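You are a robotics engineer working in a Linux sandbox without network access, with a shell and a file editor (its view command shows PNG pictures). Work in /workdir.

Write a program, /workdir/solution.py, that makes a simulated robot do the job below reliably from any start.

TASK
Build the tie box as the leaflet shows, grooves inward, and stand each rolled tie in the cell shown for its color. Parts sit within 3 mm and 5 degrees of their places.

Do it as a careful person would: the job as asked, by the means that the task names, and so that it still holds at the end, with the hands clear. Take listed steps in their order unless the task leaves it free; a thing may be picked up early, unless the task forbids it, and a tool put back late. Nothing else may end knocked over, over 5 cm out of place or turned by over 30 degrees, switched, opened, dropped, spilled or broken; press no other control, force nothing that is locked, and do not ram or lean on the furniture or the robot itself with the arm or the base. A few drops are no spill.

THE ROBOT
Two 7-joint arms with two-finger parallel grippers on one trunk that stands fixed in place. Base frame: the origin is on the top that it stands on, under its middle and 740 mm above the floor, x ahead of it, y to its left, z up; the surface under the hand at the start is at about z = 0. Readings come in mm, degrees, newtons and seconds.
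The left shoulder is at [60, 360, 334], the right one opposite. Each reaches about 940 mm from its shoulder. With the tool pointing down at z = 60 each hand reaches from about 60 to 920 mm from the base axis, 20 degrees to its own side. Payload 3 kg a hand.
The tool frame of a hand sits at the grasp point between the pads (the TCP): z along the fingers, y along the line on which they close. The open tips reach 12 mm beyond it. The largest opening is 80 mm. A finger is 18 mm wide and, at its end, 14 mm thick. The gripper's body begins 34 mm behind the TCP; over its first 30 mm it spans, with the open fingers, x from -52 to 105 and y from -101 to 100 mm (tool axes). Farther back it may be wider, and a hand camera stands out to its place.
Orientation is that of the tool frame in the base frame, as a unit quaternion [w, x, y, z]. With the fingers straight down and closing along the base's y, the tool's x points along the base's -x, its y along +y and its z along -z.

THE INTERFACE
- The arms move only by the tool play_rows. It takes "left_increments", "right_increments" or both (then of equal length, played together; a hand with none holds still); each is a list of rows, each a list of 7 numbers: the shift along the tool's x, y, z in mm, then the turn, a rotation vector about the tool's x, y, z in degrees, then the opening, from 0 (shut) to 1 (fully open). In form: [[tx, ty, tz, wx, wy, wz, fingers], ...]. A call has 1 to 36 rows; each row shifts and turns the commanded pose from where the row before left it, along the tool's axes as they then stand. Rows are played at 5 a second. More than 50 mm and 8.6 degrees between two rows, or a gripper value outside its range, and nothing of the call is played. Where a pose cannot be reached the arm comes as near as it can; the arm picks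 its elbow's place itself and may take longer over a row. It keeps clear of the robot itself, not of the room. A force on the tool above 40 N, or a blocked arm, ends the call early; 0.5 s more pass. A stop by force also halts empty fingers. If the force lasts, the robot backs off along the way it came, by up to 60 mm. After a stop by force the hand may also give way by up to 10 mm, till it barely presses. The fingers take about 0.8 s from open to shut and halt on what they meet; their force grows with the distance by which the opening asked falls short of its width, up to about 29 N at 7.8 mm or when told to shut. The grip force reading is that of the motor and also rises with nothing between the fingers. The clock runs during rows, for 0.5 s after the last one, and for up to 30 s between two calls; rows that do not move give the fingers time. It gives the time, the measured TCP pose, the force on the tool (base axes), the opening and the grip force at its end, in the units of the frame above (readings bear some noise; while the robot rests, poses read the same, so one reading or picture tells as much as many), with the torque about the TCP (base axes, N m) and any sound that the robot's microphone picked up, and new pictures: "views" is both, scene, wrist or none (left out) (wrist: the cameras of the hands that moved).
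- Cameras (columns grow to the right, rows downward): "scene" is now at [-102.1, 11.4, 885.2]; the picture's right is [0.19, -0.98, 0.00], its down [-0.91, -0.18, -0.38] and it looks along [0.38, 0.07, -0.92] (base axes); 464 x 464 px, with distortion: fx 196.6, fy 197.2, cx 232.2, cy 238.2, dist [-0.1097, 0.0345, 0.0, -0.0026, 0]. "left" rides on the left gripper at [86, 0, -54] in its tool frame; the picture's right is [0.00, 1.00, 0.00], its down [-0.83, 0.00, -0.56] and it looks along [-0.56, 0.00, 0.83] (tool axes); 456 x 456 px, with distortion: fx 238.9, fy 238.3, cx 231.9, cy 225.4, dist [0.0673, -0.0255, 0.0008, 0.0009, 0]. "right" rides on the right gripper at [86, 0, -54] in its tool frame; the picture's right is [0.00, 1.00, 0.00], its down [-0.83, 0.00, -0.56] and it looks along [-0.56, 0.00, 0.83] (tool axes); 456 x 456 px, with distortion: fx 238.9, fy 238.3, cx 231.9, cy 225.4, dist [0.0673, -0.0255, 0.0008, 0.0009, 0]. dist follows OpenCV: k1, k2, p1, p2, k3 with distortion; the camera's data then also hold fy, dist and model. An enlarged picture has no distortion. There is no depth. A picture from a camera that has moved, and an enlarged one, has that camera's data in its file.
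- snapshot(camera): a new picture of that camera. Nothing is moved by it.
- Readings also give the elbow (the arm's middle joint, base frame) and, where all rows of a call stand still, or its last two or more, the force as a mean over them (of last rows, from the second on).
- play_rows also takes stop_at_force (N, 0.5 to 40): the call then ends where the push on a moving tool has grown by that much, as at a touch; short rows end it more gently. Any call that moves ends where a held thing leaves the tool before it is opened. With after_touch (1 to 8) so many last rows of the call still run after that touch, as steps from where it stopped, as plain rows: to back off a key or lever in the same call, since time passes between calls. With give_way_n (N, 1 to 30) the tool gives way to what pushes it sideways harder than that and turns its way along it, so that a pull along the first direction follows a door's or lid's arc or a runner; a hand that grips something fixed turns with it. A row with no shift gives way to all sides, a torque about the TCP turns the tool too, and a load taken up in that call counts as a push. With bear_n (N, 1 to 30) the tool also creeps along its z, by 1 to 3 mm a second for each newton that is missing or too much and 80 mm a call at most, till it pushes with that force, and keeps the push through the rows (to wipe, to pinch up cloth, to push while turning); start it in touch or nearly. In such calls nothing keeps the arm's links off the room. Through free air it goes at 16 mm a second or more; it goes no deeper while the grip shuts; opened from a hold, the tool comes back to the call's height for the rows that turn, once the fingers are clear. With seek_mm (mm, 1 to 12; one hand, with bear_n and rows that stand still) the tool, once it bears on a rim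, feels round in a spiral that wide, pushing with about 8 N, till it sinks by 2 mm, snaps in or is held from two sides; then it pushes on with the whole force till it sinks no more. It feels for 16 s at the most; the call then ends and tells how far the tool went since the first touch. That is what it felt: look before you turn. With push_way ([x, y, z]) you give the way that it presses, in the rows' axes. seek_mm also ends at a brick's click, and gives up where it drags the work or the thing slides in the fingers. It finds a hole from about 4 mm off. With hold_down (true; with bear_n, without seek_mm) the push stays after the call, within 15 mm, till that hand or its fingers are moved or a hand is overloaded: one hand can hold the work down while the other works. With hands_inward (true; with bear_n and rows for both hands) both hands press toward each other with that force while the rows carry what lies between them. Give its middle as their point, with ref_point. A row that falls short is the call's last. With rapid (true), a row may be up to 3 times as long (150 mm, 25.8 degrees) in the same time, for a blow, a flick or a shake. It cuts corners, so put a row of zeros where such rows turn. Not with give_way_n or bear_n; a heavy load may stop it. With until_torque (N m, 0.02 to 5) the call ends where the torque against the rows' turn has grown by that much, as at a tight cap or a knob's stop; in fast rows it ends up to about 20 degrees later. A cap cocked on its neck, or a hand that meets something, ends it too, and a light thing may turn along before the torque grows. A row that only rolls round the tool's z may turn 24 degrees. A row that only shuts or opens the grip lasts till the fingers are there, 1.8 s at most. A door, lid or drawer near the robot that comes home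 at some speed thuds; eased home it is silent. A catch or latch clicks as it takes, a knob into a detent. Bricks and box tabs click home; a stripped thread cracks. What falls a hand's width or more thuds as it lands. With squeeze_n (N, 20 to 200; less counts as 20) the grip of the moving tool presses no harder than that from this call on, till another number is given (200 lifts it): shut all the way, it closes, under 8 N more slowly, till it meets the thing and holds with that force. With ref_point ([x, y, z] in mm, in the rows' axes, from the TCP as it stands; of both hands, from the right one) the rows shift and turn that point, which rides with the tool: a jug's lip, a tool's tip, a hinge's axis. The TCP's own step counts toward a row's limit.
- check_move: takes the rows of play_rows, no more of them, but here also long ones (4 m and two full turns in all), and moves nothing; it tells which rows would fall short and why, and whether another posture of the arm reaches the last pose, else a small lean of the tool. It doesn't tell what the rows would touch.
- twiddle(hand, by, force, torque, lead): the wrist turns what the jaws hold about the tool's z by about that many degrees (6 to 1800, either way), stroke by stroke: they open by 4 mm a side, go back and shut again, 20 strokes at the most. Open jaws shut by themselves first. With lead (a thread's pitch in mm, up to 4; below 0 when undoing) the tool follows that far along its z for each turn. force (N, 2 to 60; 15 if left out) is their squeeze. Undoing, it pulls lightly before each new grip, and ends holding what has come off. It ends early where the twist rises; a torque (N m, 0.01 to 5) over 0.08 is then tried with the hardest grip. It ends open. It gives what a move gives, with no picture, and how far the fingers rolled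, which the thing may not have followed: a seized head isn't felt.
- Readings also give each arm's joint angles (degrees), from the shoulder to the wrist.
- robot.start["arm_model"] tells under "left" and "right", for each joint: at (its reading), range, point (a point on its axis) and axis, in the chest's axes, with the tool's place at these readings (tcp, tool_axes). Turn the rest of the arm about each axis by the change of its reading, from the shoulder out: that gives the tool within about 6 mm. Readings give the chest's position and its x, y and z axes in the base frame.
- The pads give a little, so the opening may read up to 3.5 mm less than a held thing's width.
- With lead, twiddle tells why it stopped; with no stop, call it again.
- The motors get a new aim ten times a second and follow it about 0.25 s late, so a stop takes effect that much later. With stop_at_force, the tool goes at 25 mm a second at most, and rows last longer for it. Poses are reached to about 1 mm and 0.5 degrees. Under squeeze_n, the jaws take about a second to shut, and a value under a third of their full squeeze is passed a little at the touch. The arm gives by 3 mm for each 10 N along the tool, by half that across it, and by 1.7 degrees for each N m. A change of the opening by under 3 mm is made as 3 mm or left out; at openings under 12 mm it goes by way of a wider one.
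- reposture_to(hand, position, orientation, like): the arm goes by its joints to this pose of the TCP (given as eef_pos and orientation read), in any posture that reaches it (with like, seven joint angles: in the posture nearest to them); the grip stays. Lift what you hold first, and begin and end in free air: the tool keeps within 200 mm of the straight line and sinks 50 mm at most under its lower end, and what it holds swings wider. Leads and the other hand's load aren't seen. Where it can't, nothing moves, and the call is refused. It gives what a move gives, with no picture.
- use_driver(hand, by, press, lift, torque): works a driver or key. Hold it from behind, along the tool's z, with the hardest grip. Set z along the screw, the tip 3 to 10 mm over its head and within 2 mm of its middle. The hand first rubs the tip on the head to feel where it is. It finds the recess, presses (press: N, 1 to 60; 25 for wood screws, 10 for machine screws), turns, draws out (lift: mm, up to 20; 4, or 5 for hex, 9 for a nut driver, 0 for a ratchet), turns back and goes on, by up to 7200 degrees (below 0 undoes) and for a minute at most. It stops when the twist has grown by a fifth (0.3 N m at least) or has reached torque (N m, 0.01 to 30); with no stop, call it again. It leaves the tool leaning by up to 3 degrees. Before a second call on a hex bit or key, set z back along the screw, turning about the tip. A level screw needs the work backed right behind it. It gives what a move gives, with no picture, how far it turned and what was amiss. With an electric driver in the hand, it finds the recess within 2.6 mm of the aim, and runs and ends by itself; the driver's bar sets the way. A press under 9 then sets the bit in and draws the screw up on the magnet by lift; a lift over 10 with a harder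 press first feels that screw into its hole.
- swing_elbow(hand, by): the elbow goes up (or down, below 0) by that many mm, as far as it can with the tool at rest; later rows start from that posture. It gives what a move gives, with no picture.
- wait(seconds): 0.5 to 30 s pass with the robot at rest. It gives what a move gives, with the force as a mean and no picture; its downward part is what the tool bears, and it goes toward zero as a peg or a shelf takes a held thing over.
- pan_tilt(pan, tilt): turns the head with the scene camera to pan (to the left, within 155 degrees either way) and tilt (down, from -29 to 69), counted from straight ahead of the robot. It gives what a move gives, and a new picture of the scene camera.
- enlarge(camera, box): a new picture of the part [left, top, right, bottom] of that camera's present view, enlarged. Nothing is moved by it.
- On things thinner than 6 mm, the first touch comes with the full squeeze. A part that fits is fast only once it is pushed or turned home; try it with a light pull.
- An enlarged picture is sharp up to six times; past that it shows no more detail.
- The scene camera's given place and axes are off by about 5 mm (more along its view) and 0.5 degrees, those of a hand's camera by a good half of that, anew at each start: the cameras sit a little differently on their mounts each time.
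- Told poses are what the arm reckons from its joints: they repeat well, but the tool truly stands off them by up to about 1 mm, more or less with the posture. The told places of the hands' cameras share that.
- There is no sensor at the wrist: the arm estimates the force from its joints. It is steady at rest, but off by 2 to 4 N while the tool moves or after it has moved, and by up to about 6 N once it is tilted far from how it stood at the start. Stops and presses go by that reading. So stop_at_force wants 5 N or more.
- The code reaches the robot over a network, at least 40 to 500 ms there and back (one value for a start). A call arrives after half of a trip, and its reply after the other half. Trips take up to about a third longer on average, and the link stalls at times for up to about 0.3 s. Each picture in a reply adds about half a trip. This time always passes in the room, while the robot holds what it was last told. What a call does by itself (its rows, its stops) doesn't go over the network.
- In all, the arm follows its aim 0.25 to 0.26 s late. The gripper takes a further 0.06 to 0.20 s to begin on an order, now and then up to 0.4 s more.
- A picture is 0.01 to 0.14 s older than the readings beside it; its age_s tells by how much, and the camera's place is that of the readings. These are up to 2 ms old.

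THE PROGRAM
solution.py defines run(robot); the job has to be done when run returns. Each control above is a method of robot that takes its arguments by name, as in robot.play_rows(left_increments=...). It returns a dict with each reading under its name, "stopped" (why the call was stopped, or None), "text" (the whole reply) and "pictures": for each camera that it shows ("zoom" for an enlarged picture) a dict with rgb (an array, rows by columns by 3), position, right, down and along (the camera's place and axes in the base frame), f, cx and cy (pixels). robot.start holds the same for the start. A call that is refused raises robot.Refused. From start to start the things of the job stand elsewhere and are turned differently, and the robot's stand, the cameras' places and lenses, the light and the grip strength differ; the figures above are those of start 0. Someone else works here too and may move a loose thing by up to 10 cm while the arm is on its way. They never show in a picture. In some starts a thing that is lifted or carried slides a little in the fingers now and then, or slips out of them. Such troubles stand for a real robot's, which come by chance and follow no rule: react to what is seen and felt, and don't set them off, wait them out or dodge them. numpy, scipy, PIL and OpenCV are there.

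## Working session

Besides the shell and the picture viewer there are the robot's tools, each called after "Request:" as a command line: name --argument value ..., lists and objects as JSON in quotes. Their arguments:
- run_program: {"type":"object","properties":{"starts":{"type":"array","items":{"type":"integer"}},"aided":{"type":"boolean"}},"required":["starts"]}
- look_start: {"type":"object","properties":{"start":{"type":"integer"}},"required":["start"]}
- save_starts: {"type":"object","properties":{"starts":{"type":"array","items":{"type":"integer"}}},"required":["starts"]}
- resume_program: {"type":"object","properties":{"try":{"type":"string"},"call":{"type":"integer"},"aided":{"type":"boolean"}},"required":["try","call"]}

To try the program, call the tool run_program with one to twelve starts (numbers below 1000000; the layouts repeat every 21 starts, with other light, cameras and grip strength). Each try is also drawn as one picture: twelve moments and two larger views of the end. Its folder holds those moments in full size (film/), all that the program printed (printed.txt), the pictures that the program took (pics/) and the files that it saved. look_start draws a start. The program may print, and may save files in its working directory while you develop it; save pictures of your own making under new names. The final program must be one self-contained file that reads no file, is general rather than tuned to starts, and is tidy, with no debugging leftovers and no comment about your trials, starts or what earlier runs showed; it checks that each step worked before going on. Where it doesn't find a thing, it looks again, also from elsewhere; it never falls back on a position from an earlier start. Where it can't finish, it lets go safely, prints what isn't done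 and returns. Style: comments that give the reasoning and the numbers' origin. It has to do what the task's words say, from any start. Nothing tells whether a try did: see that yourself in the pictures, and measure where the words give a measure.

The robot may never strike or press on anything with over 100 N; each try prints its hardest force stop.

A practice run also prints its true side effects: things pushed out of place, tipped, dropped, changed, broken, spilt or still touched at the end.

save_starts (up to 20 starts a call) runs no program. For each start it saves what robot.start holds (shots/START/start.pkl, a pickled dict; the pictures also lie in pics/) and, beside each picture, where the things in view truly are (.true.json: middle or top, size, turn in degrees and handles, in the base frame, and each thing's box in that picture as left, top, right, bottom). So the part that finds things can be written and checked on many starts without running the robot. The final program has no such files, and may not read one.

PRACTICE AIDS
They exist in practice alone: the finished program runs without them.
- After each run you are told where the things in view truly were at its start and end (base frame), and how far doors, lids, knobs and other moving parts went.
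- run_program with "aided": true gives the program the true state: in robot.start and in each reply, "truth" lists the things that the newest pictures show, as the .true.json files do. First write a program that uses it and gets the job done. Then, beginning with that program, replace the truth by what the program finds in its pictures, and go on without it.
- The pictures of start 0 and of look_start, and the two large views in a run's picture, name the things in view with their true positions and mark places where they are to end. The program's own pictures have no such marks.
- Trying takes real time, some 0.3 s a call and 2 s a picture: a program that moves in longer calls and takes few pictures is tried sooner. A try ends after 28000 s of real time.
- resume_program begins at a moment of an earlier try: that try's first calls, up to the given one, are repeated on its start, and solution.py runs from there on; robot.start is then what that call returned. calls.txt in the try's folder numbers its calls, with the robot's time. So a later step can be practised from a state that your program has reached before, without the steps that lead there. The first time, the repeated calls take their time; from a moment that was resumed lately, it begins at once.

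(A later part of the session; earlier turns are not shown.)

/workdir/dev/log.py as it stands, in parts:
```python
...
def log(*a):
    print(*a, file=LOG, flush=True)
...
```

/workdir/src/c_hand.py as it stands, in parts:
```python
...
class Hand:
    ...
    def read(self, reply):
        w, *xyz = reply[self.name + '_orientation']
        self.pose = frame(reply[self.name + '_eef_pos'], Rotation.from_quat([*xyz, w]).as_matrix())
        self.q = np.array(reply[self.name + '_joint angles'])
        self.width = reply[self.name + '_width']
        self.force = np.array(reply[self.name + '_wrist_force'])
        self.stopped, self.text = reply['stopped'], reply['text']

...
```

```bash
cd /workdir && cat > tmp/cross.py <<'E'
import glob,re,sys
for f in sorted(sum([glob.glob(f'runs/{a}*/log.txt') for a in sys.argv[1:]],[])):
    ld=None; cur=None
    L=open(f).read().split('\n')
    for i,l in enumerate(L):
        if l.startswith('  seat long divider') and 'True' in l: ld=l.split('True')[1]
        if l.startswith('====='):
            cur=None
            if 'cross divider' in l and 'set down' not in l and 'adjust' not in l:
                cur=l; print(f.split('/')[1],l[6:],'LD',ld)
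        if cur and l.startswith('LOWER'):
            e=next(x for x in L[i:] if x.startswith('  ends'))
            print('     ',l[:60].ljust(60),e)
E
python tmp/cross.py 020_start31 020_start34 020_start33 020_start21 020_start24 | cut -c1-160
```

```text
020_start21 cross divider left 54 lean 30 [-27.   0.  40.] [35.5  0. ] LD  [ 0.57 -0.08  0.    0.    0.   -0.16]
      LOWER (0, 0) 46.0 [ 0.   0.6 -1. ] True                        ends [-0.29 -0.53 46.91 -0.3   0.05 44.85]
      LOWER [0.6 0. ] -0.2 [0.5 0.2 0.9] True                        ends [ 0.07  0.1  -1.03  0.06 -0.25  1.  ]
020_start21 cross divider right 53 lean 20 [-27.     0.    39.05] [-35.5   0. ] LD  [ 0.25 -0.23 -0.    0.   -0.   -0.17]
      LOWER (0, 0) 1.5 [0.4 1.1 0.8] True                            ends [0.41 0.05 0.97 0.41 0.59 1.49]
020_start24 cross divider left 79 lean 30 [29.  0. 40.] [-35.5   0. ] LD  [-0.54 -0.65  0.    0.   -0.   -0.05]
      LOWER (0, 0) 0.5 [ 1.3 -0.8  1.9] True                         ends [ 0.7  -0.63 -0.83  0.7  -0.69  0.48]
020_start24 cross divider left 70 lean 30 [-27.   0.  40.] [35.5  0. ] LD  [-0.61 -0.66  0.    0.   -0.   -0.03]
      LOWER (0, 0) 24.4 [2.8 0.  0.8] True                           ends [ 0.27 -0.08 24.7   0.24  0.34 21.99]
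      LOWER [0.6 0. ] 0.2 [ 1.3 -0.6  2.7] True                      ends [ 0.06  0.06  0.24  0.05 -0.91 -1.27]
020_start31 cross divider left 51 lean 30 [-27.   0.  40.] [35.5  0. ] LD  [ 1.03 -1.09  0.    0.    0.    0.05]
      LOWER (0, 0) 44.6 [ 1.3  0.3 -0.1] True                        ends [ 0.17  0.24 44.53  0.17  0.15 44.55]
      LOWER [0.6 0. ] 23.0 [0.5 0.1 0.4] True                        ends [ 0.8  -0.01 22.43  0.8  -0.11 23.61]
      LOWER [0.  0.6] 22.6 [ 0.7 -0.2  0.5] True                     ends [ 1.05  0.72 21.5   1.02  0.5  24.35]
      LOWER [-0.6  0. ] 23.0 [1.1 0.3 0.9] True                      ends [ 0.38 -0.22 22.66  0.37  0.22 22.84]
      LOWER [-0.  -0.6] 22.8 [ 0.2 -0.3  1. ] True                   ends [ 0.29 -1.55 22.12  0.28 -0.45 21.59]
      LOWER [1. 0.] 21.8 [ 0.9 -0.8  0.7] True                       ends [ 0.42  0.41 22.77  0.42  0.28 22.48]
      LOWER [0.71 0.71] 22.6 [0.2 0.7 2.4] True                      ends [ 0.84  0.19 22.19  0.83 -0.13 23.06]
      LOWER [0. 1.] 22.5 [ 0.8 -4.3  1.3] True                       ends [ 0.38  0.34 22.44  0.38  0.25 22.59]
      LOWER [-0.71  0.71] 22.3 [-0.5 -4.2  1.5] True                 ends [ 0.45 -0.13 21.66  0.45 -0.01 22.44]
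      LOWER [-1.  0.] 22.0 [ 0.8 -4.1  1.1] True                     ends [ 0.57 -0.33 21.42  0.57 -0.04 22.71]
      LOWER [-0.71 -0.71] 21.8 [2.6 0.  1. ] True                    ends [-0.49 -0.88 21.82 -0.5  -0.35 21.67]
      LOWER [-0. -1.] 21.6 [0.3 0.2 0.2] True                        ends [-0.56 -1.15 22.01 -0.57 -0.17 20.88]
      LOWER [ 0.71 -0.71] 20.9 [-0.4  0.9  1. ] True                 ends [ 0.98 -0.09 20.7   0.95 -0.82 23.68]
      LOWER [0.35 0.35] 22.1 [ 0.   0.4 -0.7] True                   ends [ 0.17 -0.22 21.85  0.17  0.33 22.1 ]
      LOWER [-0.35  0.35] 22.0 [-0.4 -3.3  0.9] True                 ends [-0.35 -0.54 22.16 -0.35 -0.03 20.99]
      LOWER [-0.35 -0.35] 21.5 [-0.4 -4.   1. ] True                 ends [-0.08 -0.37 21.41 -0.08 -0.3  21.1 ]
      LOWER [ 0.35 -0.35] 21.2 [-0.8 -1.3  1.1] True                 ends [-0.1  -0.28 21.69 -0.1  -0.52 21.09]
020_start31 cross divider right 18 lean 0 [15.  0. 37.] [-35.5   0. ] LD  [ 0.98 -1.54  0.    0.01 -0.    0.1 ]
      LOWER (0, 0) 21.7 [-1.5 -0.1  0.8] True                        ends [-0.34 -0.54 21.68 -0.34 -0.3  22.68]
      LOWER [0.6 0. ] 21.9 [ 0.3 -0.2 -0.6] True                     ends [ 0.63  0.2  22.84  0.62  0.44 21.03]
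      LOWER [0.  0.6] 22.1 [0.9 0.5 0.7] True                        ends [-0.15 -0.36 22.14 -0.15 -0.24 22.04]
      LOWER [-0.6  0. ] 22.0 [-1.1 -0.7  0.8] True                   ends [-0.35  0.28 22.22 -0.35  0.47 21.82]
      LOWER [-0.  -0.6] 21.9 [0.2 1.3 0.6] True                      ends [-0.27 -0.51 22.36 -0.28 -0.4  21.73]
      LOWER [1. 0.] 22.2 [-0.3  0.   0.3] True                       ends [ 0.6  -0.04 22.2   0.6   0.14 21.97]
      LOWER [0.71 0.71] 22.0 [ 0.4 -0.4  1.1] True                   ends [-0.1   1.46 21.48 -0.1   0.75 22.44]
      LOWER [0. 1.] 21.8 [ 1.1  0.2 -0.5] True                       ends [ 0.61  1.38 22.51  0.6   0.56 21.39]
      LOWER [-0.71  0.71] -0.8 [ 0.3 -0.5  1.9] True                 ends [-0.15 -0.05 -0.53 -0.15 -0.01 -2.06]
020_start31 cross divider left 36 lean 30 [-27.   0.  40.] [35.5  0. ] LD  [-0.11 -0.26 -0.   -0.01 -0.    0.1 ]
      LOWER (0, 0) 24.2 [0.3 1.  2.3] True                           ends [ 1.49 -0.73 23.59  1.48 -0.62 24.7 ]
      LOWER [0.6 0. ] 23.9 [0.8 0.  0. ] True                        ends [ 0.97  0.18 23.67  0.97  0.43 24.63]
      LOWER [0.  0.6] 23.7 [ 1.1 -0.1  0.4] True                     ends [-0.37  0.65 23.62 -0.38 -0.58 24.49]
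      LOWER [-0.6  0. ] 23.6 [0.7 0.1 0.8] True                      ends [-0.26 -0.03 23.4  -0.26  0.88 23.76]
      LOWER [-0.  -0.6] 23.3 [ 1.2 -0.2 -0.8] True                   ends [-0.25 -0.22 22.81 -0.25 -0.58 23.78]
      LOWER [1. 0.] 23.4 [ 0.5 -0.2  0.4] True                       ends [-0.06 -0.1  23.95 -0.07 -0.23 22.59]
      LOWER [0.71 0.71] 1.1 [ 0.8  0.5 -0.1] True                    ends [-0.04  0.67  2.43 -0.11  0.44 -1.84]
020_start33 cross divider right 62 lean 0 [-27.   0.  37.] [35.5  0. ] LD  [-0.8   0.13  0.    0.   -0.   -0.07]
      LOWER (0, 0) -0.3 [-0.6  1.2  4.6] False                       ends [-0.67 -1.01 -0.04 -0.68 -1.1  -1.17]
020_start33 cross divider right 64 lean 30 [-27.   0.  40.] [-35.5   0. ] LD  [-0.66  0.53  0.   -0.    0.    0.02]
      LOWER (0, 0) 22.9 [1.1 1.8 0.6] True                           ends [ 0.49 -0.57 22.17  0.48 -0.01 23.68]
      LOWER [0.6 0. ] 22.6 [-0.3  0.9  2.1] True                     ends [ 0.82 -0.1  22.95  0.81 -0.63 21.91]
      LOWER [0.  0.6] 22.2 [0.2 0.7 1. ] True                        ends [ 0.51  1.1  22.14  0.5   0.9  22.62]
      LOWER [-0.6  0. ] 21.2 [ 0.3  1.4 -1. ] True                   ends [-0.99 -0.07 21.35 -0.99  0.16 22.  ]
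      LOWER [-0.  -0.6] 0.0 [1.1 0.3 3.8] False                      ends [ 0.31 -0.87 -0.41  0.31 -0.4  -0.68]
020_start34 cross divider right 46 lean 0 [-27.   0.  37.] [-35.5   0. ] LD  [-0.94  0.71  0.   -0.01 -0.   -0.01]
      LOWER (0, 0) 16.1 [ 0.6 -1.4  1.9] True                        ends [ 4.11 -0.   10.43  3.09 -0.03 27.41]
      LOWER [0.6 0. ] 16.2 [-0.2 -1.7  0.2] True                     ends [ 1.06 -0.35 16.06  1.06 -0.25 16.14]
      LOWER [0.  0.6] 15.6 [ 1.5 -2.7 -1. ] True                     ends [ 0.12  0.46 15.46  0.12  0.99 15.33]
      LOWER [-0.6  0. ] 14.8 [ 0.5 -2.3  1.9] True                   ends [-0.47  0.15 14.79 -0.48 -0.49 15.36]
      LOWER [-0.  -0.6] 15.1 [-0.7 -2.4  3.2] True                   ends [-0.22  0.07 14.96 -0.22 -0.36 15.01]
      LOWER [1. 0.] 15.6 [ 0.5 -1.4  2.1] True                       ends [ 0.46 -0.42 16.85  0.4   0.25 12.81]
      LOWER [0.71 0.71] 14.7 [-0.4 -1.3  0.3] True                   ends [ 0.15 -0.06 14.97  0.15 -0.45 14.25]
      LOWER [0. 1.] 14.4 [ 0.1 -0.3  1.5] True                       ends [ 1.19  1.15 12.75  1.12  0.74 17.25]
      LOWER [-0.71  0.71] 14.3 [ 0.5 -1.   0.3] True                 ends [-0.27  0.67 14.19 -0.28  1.33 14.11]
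      LOWER [-1.  0.] 13.9 [ 0.5 -1.5  2.2] True                     ends [ 1.53  0.3  10.8   1.14 -0.28 21.23]
      LOWER [-0.71 -0.71] 14.4 [ 1.4 -1.9  1.9] True                 ends [-1.78  0.16 15.42 -1.82 -0.05 11.93]
      LOWER [-0. -1.] 14.1 [ 0.7 -4.2  2.6] True                     ends [-0.49 -0.46 14.06 -0.49 -0.24 14.77]
      LOWER [ 0.71 -0.71] 14.5 [ 1.7 -3.8  0.7] True                 ends [ 0.72 -0.34 14.23  0.72 -1.33 14.88]
      LOWER [0.35 0.35] 14.2 [ 1.  -2.   0.9] True                   ends [ 0.38  0.16 14.82  0.37  0.68 13.89]
      LOWER [-0.35  0.35] 14.5 [-0.3 -2.4 -0.2] True                 ends [-0.56  0.38 15.3  -0.58  0.49 12.77]
      LOWER [-0.35 -0.35] 13.6 [ 1.3 -3.1  1.2] True                 ends [-0.21  0.23 13.4  -0.22 -0.08 14.73]
      LOWER [ 0.35 -0.35] 14.5 [-0.5 -5.9  3. ] True                 ends [ 0.48  0.12 13.71  0.47  0.05 15.12]
020_start34 cross divider right 22 lean 0 [-15.   0.  37.] [-35.5   0. ] LD  [-1.37 -0.5  -0.    0.01 -0.    0.05]
      LOWER (0, 0) 22.7 [ 1.3 -0.5 -0.4] True                        ends [ 0.18  0.01 22.01  0.17 -0.27 23.46]
      LOWER [0.6 0. ] -0.1 [ 1.3 -1.4  4.8] False                    ends [ 0.77  0.23 -2.45  0.68 -0.5   2.35]
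020_start34 cross divider right 60 lean 0 [-27.   0.  37.] [35.5  0. ] LD  [-0.49 -0.05 -0.   -0.    0.    0.01]
      LOWER (0, 0) 0.2 [ 1.1 -0.1  4.1] False                        ends [-0.59 -0.03  0.16 -0.59 -0.21  0.66]
```

```bash
cd /workdir && grep -H "===== adjust" runs/019*/log.txt runs/020*/log.txt | cut -c1-150; for s in 21 24 31 33 34 36; do echo $s; grep -E "^  seat" runs/020_start$s/log.txt | tail -17 | grep tie | cut -c1-100; done; ls runs/020_start31; cat runs/020_start31/printed.txt | head -40
```

```text
runs/019_start17/log.txt:===== adjust long wall right [-0.57  0.78 -2.19  2.02 -0.25  0.12]
runs/019_start2/log.txt:===== adjust short wall right [-0.5   2.28  1.4   1.24 -0.07  0.14]
runs/019_start2/log.txt:===== adjust long divider right [1.32 1.87 1.11 1.35 0.16 0.18]
runs/019_start2/log.txt:===== adjust corner post right [-0.89 -0.76  0.02 -0.16  0.31 -4.35]
runs/019_start2/log.txt:===== adjust long wall right [ 0.76  1.04  1.89  1.98 -0.18 -0.02]
runs/019_start2/log.txt:===== adjust long wall right [-0.18  0.71 -2.09  2.36 -0.34  0.14]
runs/019_start2/log.txt:===== adjust short wall right [ 0.74  0.22 -1.98  1.89 -0.07  0.02]
runs/019_start9/log.txt:===== adjust long wall left [-0.13  1.46  2.58  1.76  0.08 -0.02]
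runs/019_start9/log.txt:===== adjust corner post left [-0.44 -0.69 -0.05 -0.24 -0.06 -3.71]
runs/019_start9/log.txt:===== adjust long wall right [-0.04  0.45 -2.16  2.21  0.1  -0.16]
runs/019_start9/log.txt:===== adjust corner post right [-0.92 -0.76 -0.6   0.29  0.46  4.1 ]
runs/019_start9/log.txt:===== adjust long wall left [-0.14  1.82  1.33  1.74 -0.03  0.01]
runs/020_start33/log.txt:===== adjust white tie left [ 2.5  0.  -0.  -0.   0.  -0. ]
runs/020_start33/log.txt:===== adjust white tie left [ 2.5 -0.  -0.  -0.   0.   0. ]
runs/020_start34/log.txt:===== adjust red tie right [-2.5 -0.5  0.  -0.  -0.   0. ]
runs/020_start34/log.txt:===== adjust blue tie right [-1.5  1.5  0.  -0.   0.  -0. ]
21
  seat green tie 0.68 True [-0.  1.  0. -0. -0.  0.]
  seat purple tie 0.71 True [-0.5  1.   0.   0.   0.  -0. ]
  seat white tie 0.69 True [-1.  -0.5  0.   0.  -0.   0. ]
  seat red tie 0.74 True [ 0.   0.5  0.   0.   0.  -0. ]
  seat blue tie 0.75 True [ 1.5 -0.   0.   0.   0.   0. ]
  seat yellow tie 0.79 True [-0.5  1.   0.  -0.   0.   0. ]
24
  seat green tie 0.65 True [ 0.  -0.5  0.   0.   0.   0. ]
  seat purple tie 0.63 True [-0.5  1.5  0.   0.  -0.   0. ]
  seat white tie 0.62 True [-0.5  0.   0.   0.  -0.   0. ]
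  seat red tie 0.68 True [0.5 0.5 0.  0.  0.  0. ]
  seat blue tie 0.66 True [ 0. -0.  0. -0. -0.  0.]
  seat yellow tie 0.75 True [-1.  1.  0.  0.  0. -0.]
31
  seat green tie 0.69 True [ 0. -0.  0. -0.  0.  0.]
  seat purple tie 0.69 True [ 0.5  0.   0.   0.  -0.  -0. ]
  seat white tie 0.66 True [-0.5 -1.   0.  -0.   0.   0. ]
  seat red tie 0.76 True [ 1. -0.  0.  0. -0.  0.]
  seat blue tie 0.75 True [-1.  1.  0.  0. -0.  0.]
  seat yellow tie 0.78 True [-1. -0.  0. -0. -0.  0.]
33
  seat green tie 0.68 True [-0.5  0.5 -0.   0.  -0.  -0. ]
  seat purple tie 0.70 True [ 0.5 -1.5 -0.   0.   0.   0. ]
  seat white tie 0.67 True [ 0.5 -0.5 -0.  -0.   0.   0. ]
  seat red tie 0.75 True [-0.  0. -0.  0. -0.  0.]
  seat blue tie 0.73 True [-0.5  0.5 -0.  -0.   0.   0. ]
  seat yellow tie 0.77 True [-1.  0. -0. -0. -0.  0.]
34
  seat green tie 0.69 True [ 0. -1.  0.  0. -0.  0.]
  seat purple tie 0.71 True [-0.  1.  0. -0.  0.  0.]
  seat white tie 0.66 True [-1.  1.  0. -0. -0.  0.]
  seat red tie 0.73 True [ 0.5 -0.5  0.  -0.  -0.  -0. ]
  seat blue tie 0.73 True [-0.5 -0.5  0.  -0.   0.  -0. ]
  seat yellow tie 0.77 True [ 0.5 -0.   0.  -0.   0.   0. ]
36
  seat green tie 0.69 True [-0.5  1.5  0.  -0.   0.  -0. ]
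  seat purple tie 0.70 True [-0.5  1.   0.   0.  -0.  -0. ]
  seat white tie 0.64 True [ 0.   0.5 -0.   0.   0.  -0. ]
  seat red tie 0.74 True [-0.5  1.   0.   0.  -0.  -0. ]
  seat blue tie 0.71 True [-1.   0.5  0.  -0.  -0.   0. ]
  seat yellow tie 0.77 True [ 0.5 -1.5  0.  -0.  -0.  -0. ]
calls.txt
film
film.png
log.txt
pics
printed.txt
solution.py
states.pkl
the cross divider does not go home; trying again
```

```bash
cd /workdir && cat dev/truth.py dev/util.py dev/draw.py; cat tmp/feas.py; grep -hE "^rack|locate .* False" runs/020*/log.txt | cut -c1-120 | awk '{print}' | sort | head -40
```

```text
import json,glob,pickle,numpy as np
def truth(s):
    out=[]
    for f in glob.glob(f'/workdir/shots/{s}/pics/*.true.json'):
        for t in json.load(open(f))['things']:
            if not any(t['name']==o['name'] and np.allclose(t['centre'],o['centre']) for o in out): out.append(t)
    return out
def start(s): return pickle.load(open(f'/workdir/shots/{s}/start.pkl','rb'))
def tiles(s): return sorted(glob.glob(glob.glob(f'/workdir/runs/00[89]_start{s}')[0]+'/pics/*zoom.png'))
import numpy as np, cv2, json
np.set_printoptions(precision=2, suppress=True, linewidth=160)
def load(path):
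    d=json.load(open(path[:-4]+'.json'))
    for k in ['position','right','down','along','dist']:
        if k in d: d[k]=np.array(d[k],float)
    d['rgb']=cv2.imread(path)[...,::-1].copy(); return d
def project(pic, P):
    d = np.atleast_2d(P) - pic['position']
    x = d @ pic['right'] / (d @ pic['along']); y = d @ pic['down'] / (d @ pic['along'])
    k = pic.get('dist', np.zeros(5)); r2 = x*x+y*y
    g = 1 + k[0]*r2 + k[1]*r2*r2
    return np.c_[pic['cx']+pic['f']*(x*g+2*k[2]*x*y+k[3]*(r2+2*x*x)), pic['cy']+pic.get('fy',pic['f'])*(y*g+k[2]*(r2+2*y*y)+2*k[3]*x*y)]
def ray(pic,uv):
    uv=np.atleast_2d(uv).astype(float)
    K=np.array([[pic['f'],0,pic['cx']],[0,pic.get('fy',pic['f']),pic['cy']],[0,0,1]])
    n=cv2.undistortPoints(uv[:,None],K,pic.get('dist',np.zeros(5)))[:,0]
    return n[:,:1]*pic['right']+n[:,1:]*pic['down']+pic['along']
def onz(pic,uv,z):
    r=ray(pic,uv); return pic['position']+r*((z-pic['position'][2])/r[:,2:])
def rect(pic,c,yaw,hx,hy,res):
    a=np.radians(yaw); ex=np.array([np.cos(a),np.sin(a),0]); ey=np.array([-np.sin(a),np.cos(a),0])
    X,Y=np.meshgrid(np.arange(-hx,hx,res),np.arange(hy,-hy,-res))
    P=np.array(c,float)+X[...,None]*ex+Y[...,None]*ey
    uv=project(pic,P.reshape(-1,3)).reshape(*X.shape,2).astype(np.float32)
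    return cv2.remap(pic['rgb'],uv[...,0],uv[...,1],cv2.INTER_CUBIC)
def peaks(prof,res,x0,thr=0.15):
    from scipy.ndimage import gaussian_filter1d
    g=np.linalg.norm(gaussian_filter1d(prof.astype(float),1.5,axis=0,order=1),axis=1)
    out=[]
    for i in range(1,len(g)-1):
        if g[i]>g[i-1] and g[i]>=g[i+1] and g[i]>thr*g.max():
            out.append((round(float(x0+res*(i+0.5*(g[i-1]-g[i+1])/(g[i-1]-2*g[i]+g[i+1]))),2),round(float(g[i]),1)))
    return out
def plane(pic,o,ex,ey,xr,yr,res,grid=20):
    X,Y=np.meshgrid(np.arange(*xr,res),np.arange(yr[1],yr[0],-res))
    P=np.array(o,float)+X[...,None]*np.array(ex,float)+Y[...,None]*np.array(ey,float)
    uv=project(pic,P.reshape(-1,3)).reshape(*X.shape,2).astype(np.float32)
    im=cv2.remap(pic['rgb'],uv[...,0],uv[...,1],cv2.INTER_CUBIC)[...,::-1].copy()
    if grid:
        ov=im.copy()
        for g in range(-2000,2000,grid):
            u=int(round((g-xr[0])/res)); v=int(round((yr[1]-g)/res))
            cv2.line(ov,(u,0),(u,9999),(0,255,255),1); cv2.line(ov,(0,v),(9999,v),(0,255,255),1)
        im=cv2.addWeighted(im,.75,ov,.25,0)
        for g in range(-2000,2000,grid*2):
            u=int(round((g-xr[0])/res)); v=int(round((yr[1]-g)/res))
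            cv2.putText(im,str(g),(u,im.shape[0]-4),0,.4,(0,0,255),1); cv2.putText(im,str(g),(0,v),0,.4,(0,0,255),1)
    return im
def tri(*obs):
    A=np.zeros((3,3));b=np.zeros(3)
    for pic,uv in obs:
        r=ray(pic,uv)[0]; r/=np.linalg.norm(r); M=np.eye(3)-np.outer(r,r); A+=M; b+=M@pic['position']
    return np.linalg.solve(A,b)
from lib import *
def draw(p,things,scale=2,solids=None,labels=None):
    im=cv2.resize(np.clip(p.rgb[...,::-1]*1.3,0,255).astype(np.uint8),None,fx=scale,fy=scale,interpolation=cv2.INTER_CUBIC)
    for i,t in enumerate(things):
        others=[s for o in things if o is not t for s in o.solids] if solids is None else solids
        pts,_=visible_edges(p,t.shape,t.pose,others,3)
        for u,v in (p.pixels(apply(t.pose,pts))+.5)*scale-.5: cv2.circle(im,(int(round(u)),int(round(v))),0 if scale<2 else 1,(255,255,0),-1)
        if len(pts) and labels:
            u,v=p.pixels(t.pose[:3,3])*scale; cv2.putText(im,labels[i],(int(u),int(v)+10),0,.45,(0,255,255),1)
    return im
def grid(ims,cols,out='/workdir/tmp/m.png'):
    h=max(i.shape[0] for i in ims); w=max(i.shape[1] for i in ims)
    ims=[np.pad(i,((0,h-i.shape[0]),(0,w-i.shape[1]),(0,0))) for i in ims]
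    while len(ims)%cols: ims.append(0*ims[0])
    cv2.imwrite(out,np.vstack([np.hstack(ims[i:i+cols]) for i in range(0,len(ims),cols)]))
import sys,time; sys.path.insert(0,'dev')
from util import *; from truth import *; from lib import *
L=pickle.load(open('dev/layouts.pkl','rb'))
class R: pass
def world(s):
    r=R(); r.start=start(s); t=Table([Hand(r,n) for n in ('left','right')])
    for n,T in L[s]['things']:
        if n=='rack':
            t.things+=[Thing(m,BOARDS[m],T@U) for m,U in RACKED]
        if n=='can' and T[0,3]<500: continue
        t.things.append(Thing('corner post' if n=='post' else n,dict(leaflet=LEAFLET,can=CAN,base=BASE,rack=RACK,post=POST,**TIES)[n],T))
    t.room=[block((-500,1500),(L[s]['right']-170,-2000),(-100,1500)),block((L[s]['back'],2000),(-2000,2000),(-100,1500))]
    return t
def desc(m):
    if m.hand is None: return '--'
    lean=np.degrees(np.arcsin(m.grip[2,0]))
    return f'{m.hand.name[0]}{m.cost:.0f}'+('!%d'%m.pick[0][0] if abs(m.pick[0][0])>115 else '')+('!!%d'%m.place[0][0] if abs(m.place[0][0])>115 else '')+(f'/{lean:.0f}°' if abs(lean)>1 else '')+(f'@{m.grip[0,3]:.0f}' if abs(m.grip[0,3])>22 else '')
if __name__=='__main__':
  for s in map(int,sys.argv[1:]):
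    t=world(s); t0=time.time(); base=[x for x in t.things if x.name=='base'][0]; out=[]
    if s==0: print([h.arm.tool(h.rest)[:3,3] for h in t.hands])
    for name,seats in STEPS+[(c,[T]) for c,T in zip(('green','purple','white','red','blue','yellow'),CELLS)]:
        parts=[x for x in t.things if x.name==name]; tg=[base.pose@T for T in seats]
        if not parts: continue
        M=[t.plan(p,tg) for p in parts]
        r,c=linear_sum_assignment(np.minimum([[m.cost for m in row] for row in M],1e4))
        out.append(name[:1]+name.split()[-1][:1]+':'+','.join(desc(M[i][j]) for i,j in zip(r,c)))
        for i,j in zip(r,c): parts[i].pose=tg[j]
    print(s,*out,f'{time.time()-t0:.0f}s',flush=True)
  locate corner post 0.14 False [101.19 247.62] [-10.81   3.62 163.9 ]
  locate corner post 0.15 False [179.45 283.67] [-12.55   3.67 111.67]
  locate corner post 0.16 False [ 99.77 248.27] [-12.23   0.27  73.82]
  locate corner post 0.16 False [108.85 256.56] [ -7.15   8.56 -19.18]
  locate corner post 0.16 False [112.59 254.72] [   0.59   10.72 -124.81]
  locate corner post 0.16 False [115.69 255.37] [-0.31  7.37 45.99]
  locate corner post 0.16 False [129.13 242.31] [  13.13   -1.69 -106.16]
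  locate corner post 0.16 False [179.12 284.27] [-12.88   4.27 110.21]
  locate corner post 0.17 False [107.73 254.48] [ -4.27  10.48 -18.54]
  locate corner post 0.18 False [121.19 247.02] [  9.19   7.02 -57.92]
  locate corner post 0.18 False [179.56 284.06] [-12.44   4.06 111.07]
  locate corner post 0.19 False [119.91 250.55] [ 7.91  6.55 39.55]
  locate corner post 0.19 False [154.04 274.58] [ -9.96   6.58 110.16]
  locate corner post 0.19 False [158.12 278.29] [-1.88 10.29 20.33]
  locate corner post 0.20 False [104.33 228.83] [   4.33    0.83 -106.22]
  locate corner post 0.20 False [107.89 238.16] [  -0.11    2.16 -106.46]
  locate corner post 0.20 False [114.02 256.24] [-1.98  8.24 53.71]
  locate corner post 0.20 False [122.97 246.67] [  2.97  -5.33 -35.13]
  locate corner post 0.20 False [124.14 239.37] [  4.14  -8.63 -43.44]
  locate corner post 0.20 False [158.21 277.83] [-1.79  9.83 20.05]
  locate corner post 0.20 False [194.07 288.4 ] [10.07 12.4  20.3 ]
  locate corner post 0.21 False [124.07 239.25] [  4.07  -8.75 -43.43]
  locate corner post 0.21 False [153.44 274.85] [-10.56   6.85 110.13]
  locate corner post 0.21 False [157.97 270.95] [ -6.03   2.95 110.7 ]
  locate corner post 0.21 False [189.34 286.98] [  5.34  10.98 111.2 ]
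  locate corner post 0.22 False [ 95.98 233.51] [ -0.02   9.51 163.72]
  locate corner post 0.22 False [153.94 274.64] [-10.06   6.64 110.04]
  locate corner post 0.22 False [196.11 264.48] [  4.11 -11.52   6.27]
  locate corner post 0.23 False [107.14 237.55] [   3.14    9.55 -106.5 ]
  locate corner post 0.23 False [175.66 273.1 ] [ -8.34  -2.9  -69.71]
  locate corner post 0.24 False [ 99.5  221.38] [ 3.5  -2.62 74.51]
  locate corner post 0.24 False [109.71 240.08] [  -2.29   -3.92 -106.27]
  locate corner post 0.24 False [175.24 273.31] [ -8.76  -2.69 -69.79]
  locate corner post 0.24 False [179.07 284.6 ] [-12.93   4.6  110.34]
  locate corner post 0.25 False [102.17 220.04] [ -1.83  -7.96 -16.1 ]
  locate corner post 0.25 False [178.9  284.69] [-9.1   4.69 20.38]
  locate corner post 0.25 False [178.99 284.64] [-13.01   4.64 110.28]
  locate corner post 0.26 False [108.1  238.82] [  4.1   10.82 163.6 ]
  locate corner post 0.26 False [109.62 240.44] [  -2.38   -3.56 -106.21]
  locate corner post 0.27 False [ 99.51 221.45] [ 3.51 -2.55 74.66]
```

```bash
cd /workdir && grep -hE "^rack" runs/020*/log.txt | awk '{printf "%.2f\n",$2}' | sort -n | awk '{a[NR]=$1} END{print NR, a[1],a[2],a[3],a[4],a[5],a[int(NR/2)],a[NR]}'; grep -hE "^  box" runs/020*/log.txt | awk '{print $2}' | sort -n | awk '{a[NR]=$1} END{print NR, a[1],a[2],a[3],a[10],a[20],a[40],a[int(NR/2)],a[NR]}';  grep -hE "^  seat" runs/020*/log.txt | grep False | cut -c1-60 | sort | uniq -c | sort -k1nr | head -30; grep -h gripped runs/020*/log.txt | awk '{print $2}' | sort -n | uniq -c | tr '\n' ' '
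```

```text
70 0.84 0.86 0.87 0.88 0.89 0.96 1.00
1146 0.12 0.16 0.19 0.55 0.61 0.66 0.90 1.00
      4   seat corner post 0.21 False [-0.25 -0.25  0.    0.    0.  
      3   seat corner post 0.18 False [-0.25 -0.25  0.    0.    0.  
      3   seat corner post 0.19 False [-0.25 -0.25  0.    0.    0.  
      3   seat corner post 0.22 False [-0.25 -0.25  0.    0.    0.  
      2   seat corner post 0.24 False [-0.25 -0.25  0.    0.    0.  
      2   seat corner post 0.57 False [ 0.28  1.75 -0.   -0.02 -0.  
      1   seat corner post 0.16 False [-0.25 -0.25  0.    0.    0.  
      1   seat corner post 0.23 False [-0.25 -0.25  0.    0.    0.  
      1   seat corner post 0.25 False [-0.25 -0.25  0.    0.    0.  
      1   seat corner post 0.26 False [-0.25 -0.25  0.    0.    0.  
      1   seat corner post 0.27 False [-0.25 -0.25  0.    0.    0.  
      1   seat corner post 0.37 False [ 0.6   1.48 -0.   -0.03  0.  
      1   seat corner post 0.47 False [ 0.32  1.87 -0.   -0.02 -0.  
      1   seat corner post 0.49 False [ 0.44  1.62 -0.   -0.02 -0.  
      1   seat corner post 0.49 False [ 0.88  2.16 -0.   -0.01  0.  
      1   seat corner post 0.51 False [ 0.28  1.75 -0.   -0.02 -0.  
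      1   seat corner post 0.54 False [ 0.3   1.74 -0.   -0.02 -0.  
      1   seat corner post 0.56 False [ 0.32  1.87 -0.   -0.02 -0.  
      1   seat corner post 0.56 False [ 0.44  1.62 -0.   -0.02 -0.  
      1   seat corner post 0.57 False [ 0.44  1.62 -0.   -0.02 -0.  
      1   seat corner post 0.57 False [ 0.6   1.48 -0.   -0.03  0.  
      1   seat corner post 0.58 False [ 0.32  1.87 -0.   -0.02 -0.  
      1   seat corner post 0.59 False [ 0.6   1.48 -0.   -0.03  0.  
      1 0.0       9 4.9      11 5.0       5 5.1       3 7.7       2 7.8       1 7.9       1 8.3       3 8.4       1 8.5       3 8.6       1 8.7       3 8.9      13 9.0      13 9.1      19 23.9      26 24.0       1 24.2       2 50.9       2 51.0       2 51.1       1 51.2       5 51.3       6 51.4       4 51.5       6 51.6       3 51.7       1 51.8       3 51.9       5 52.0       2 52.1 
```

```bash
cd /workdir && wc -l src/*.py && diff -q src/h_build.py tmp/src_020/h_build.py
```

```text
   119 src/a_head.py
   330 src/b_arm.py
   173 src/c_hand.py
   168 src/d_things.py
   368 src/e_vision.py
   170 src/f_plan.py
   289 src/g_look.py
   497 src/h_build.py
  2114 total
Files src/h_build.py and tmp/src_020/h_build.py differ
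```

```bash
cd /workdir && diff src/h_build.py tmp/src_020/h_build.py
```

```text
4a5,8
> def level(T, z=0):
>     return upright(T[0, 3], T[1, 3], z, yaw_of(T))
> 
> 
```

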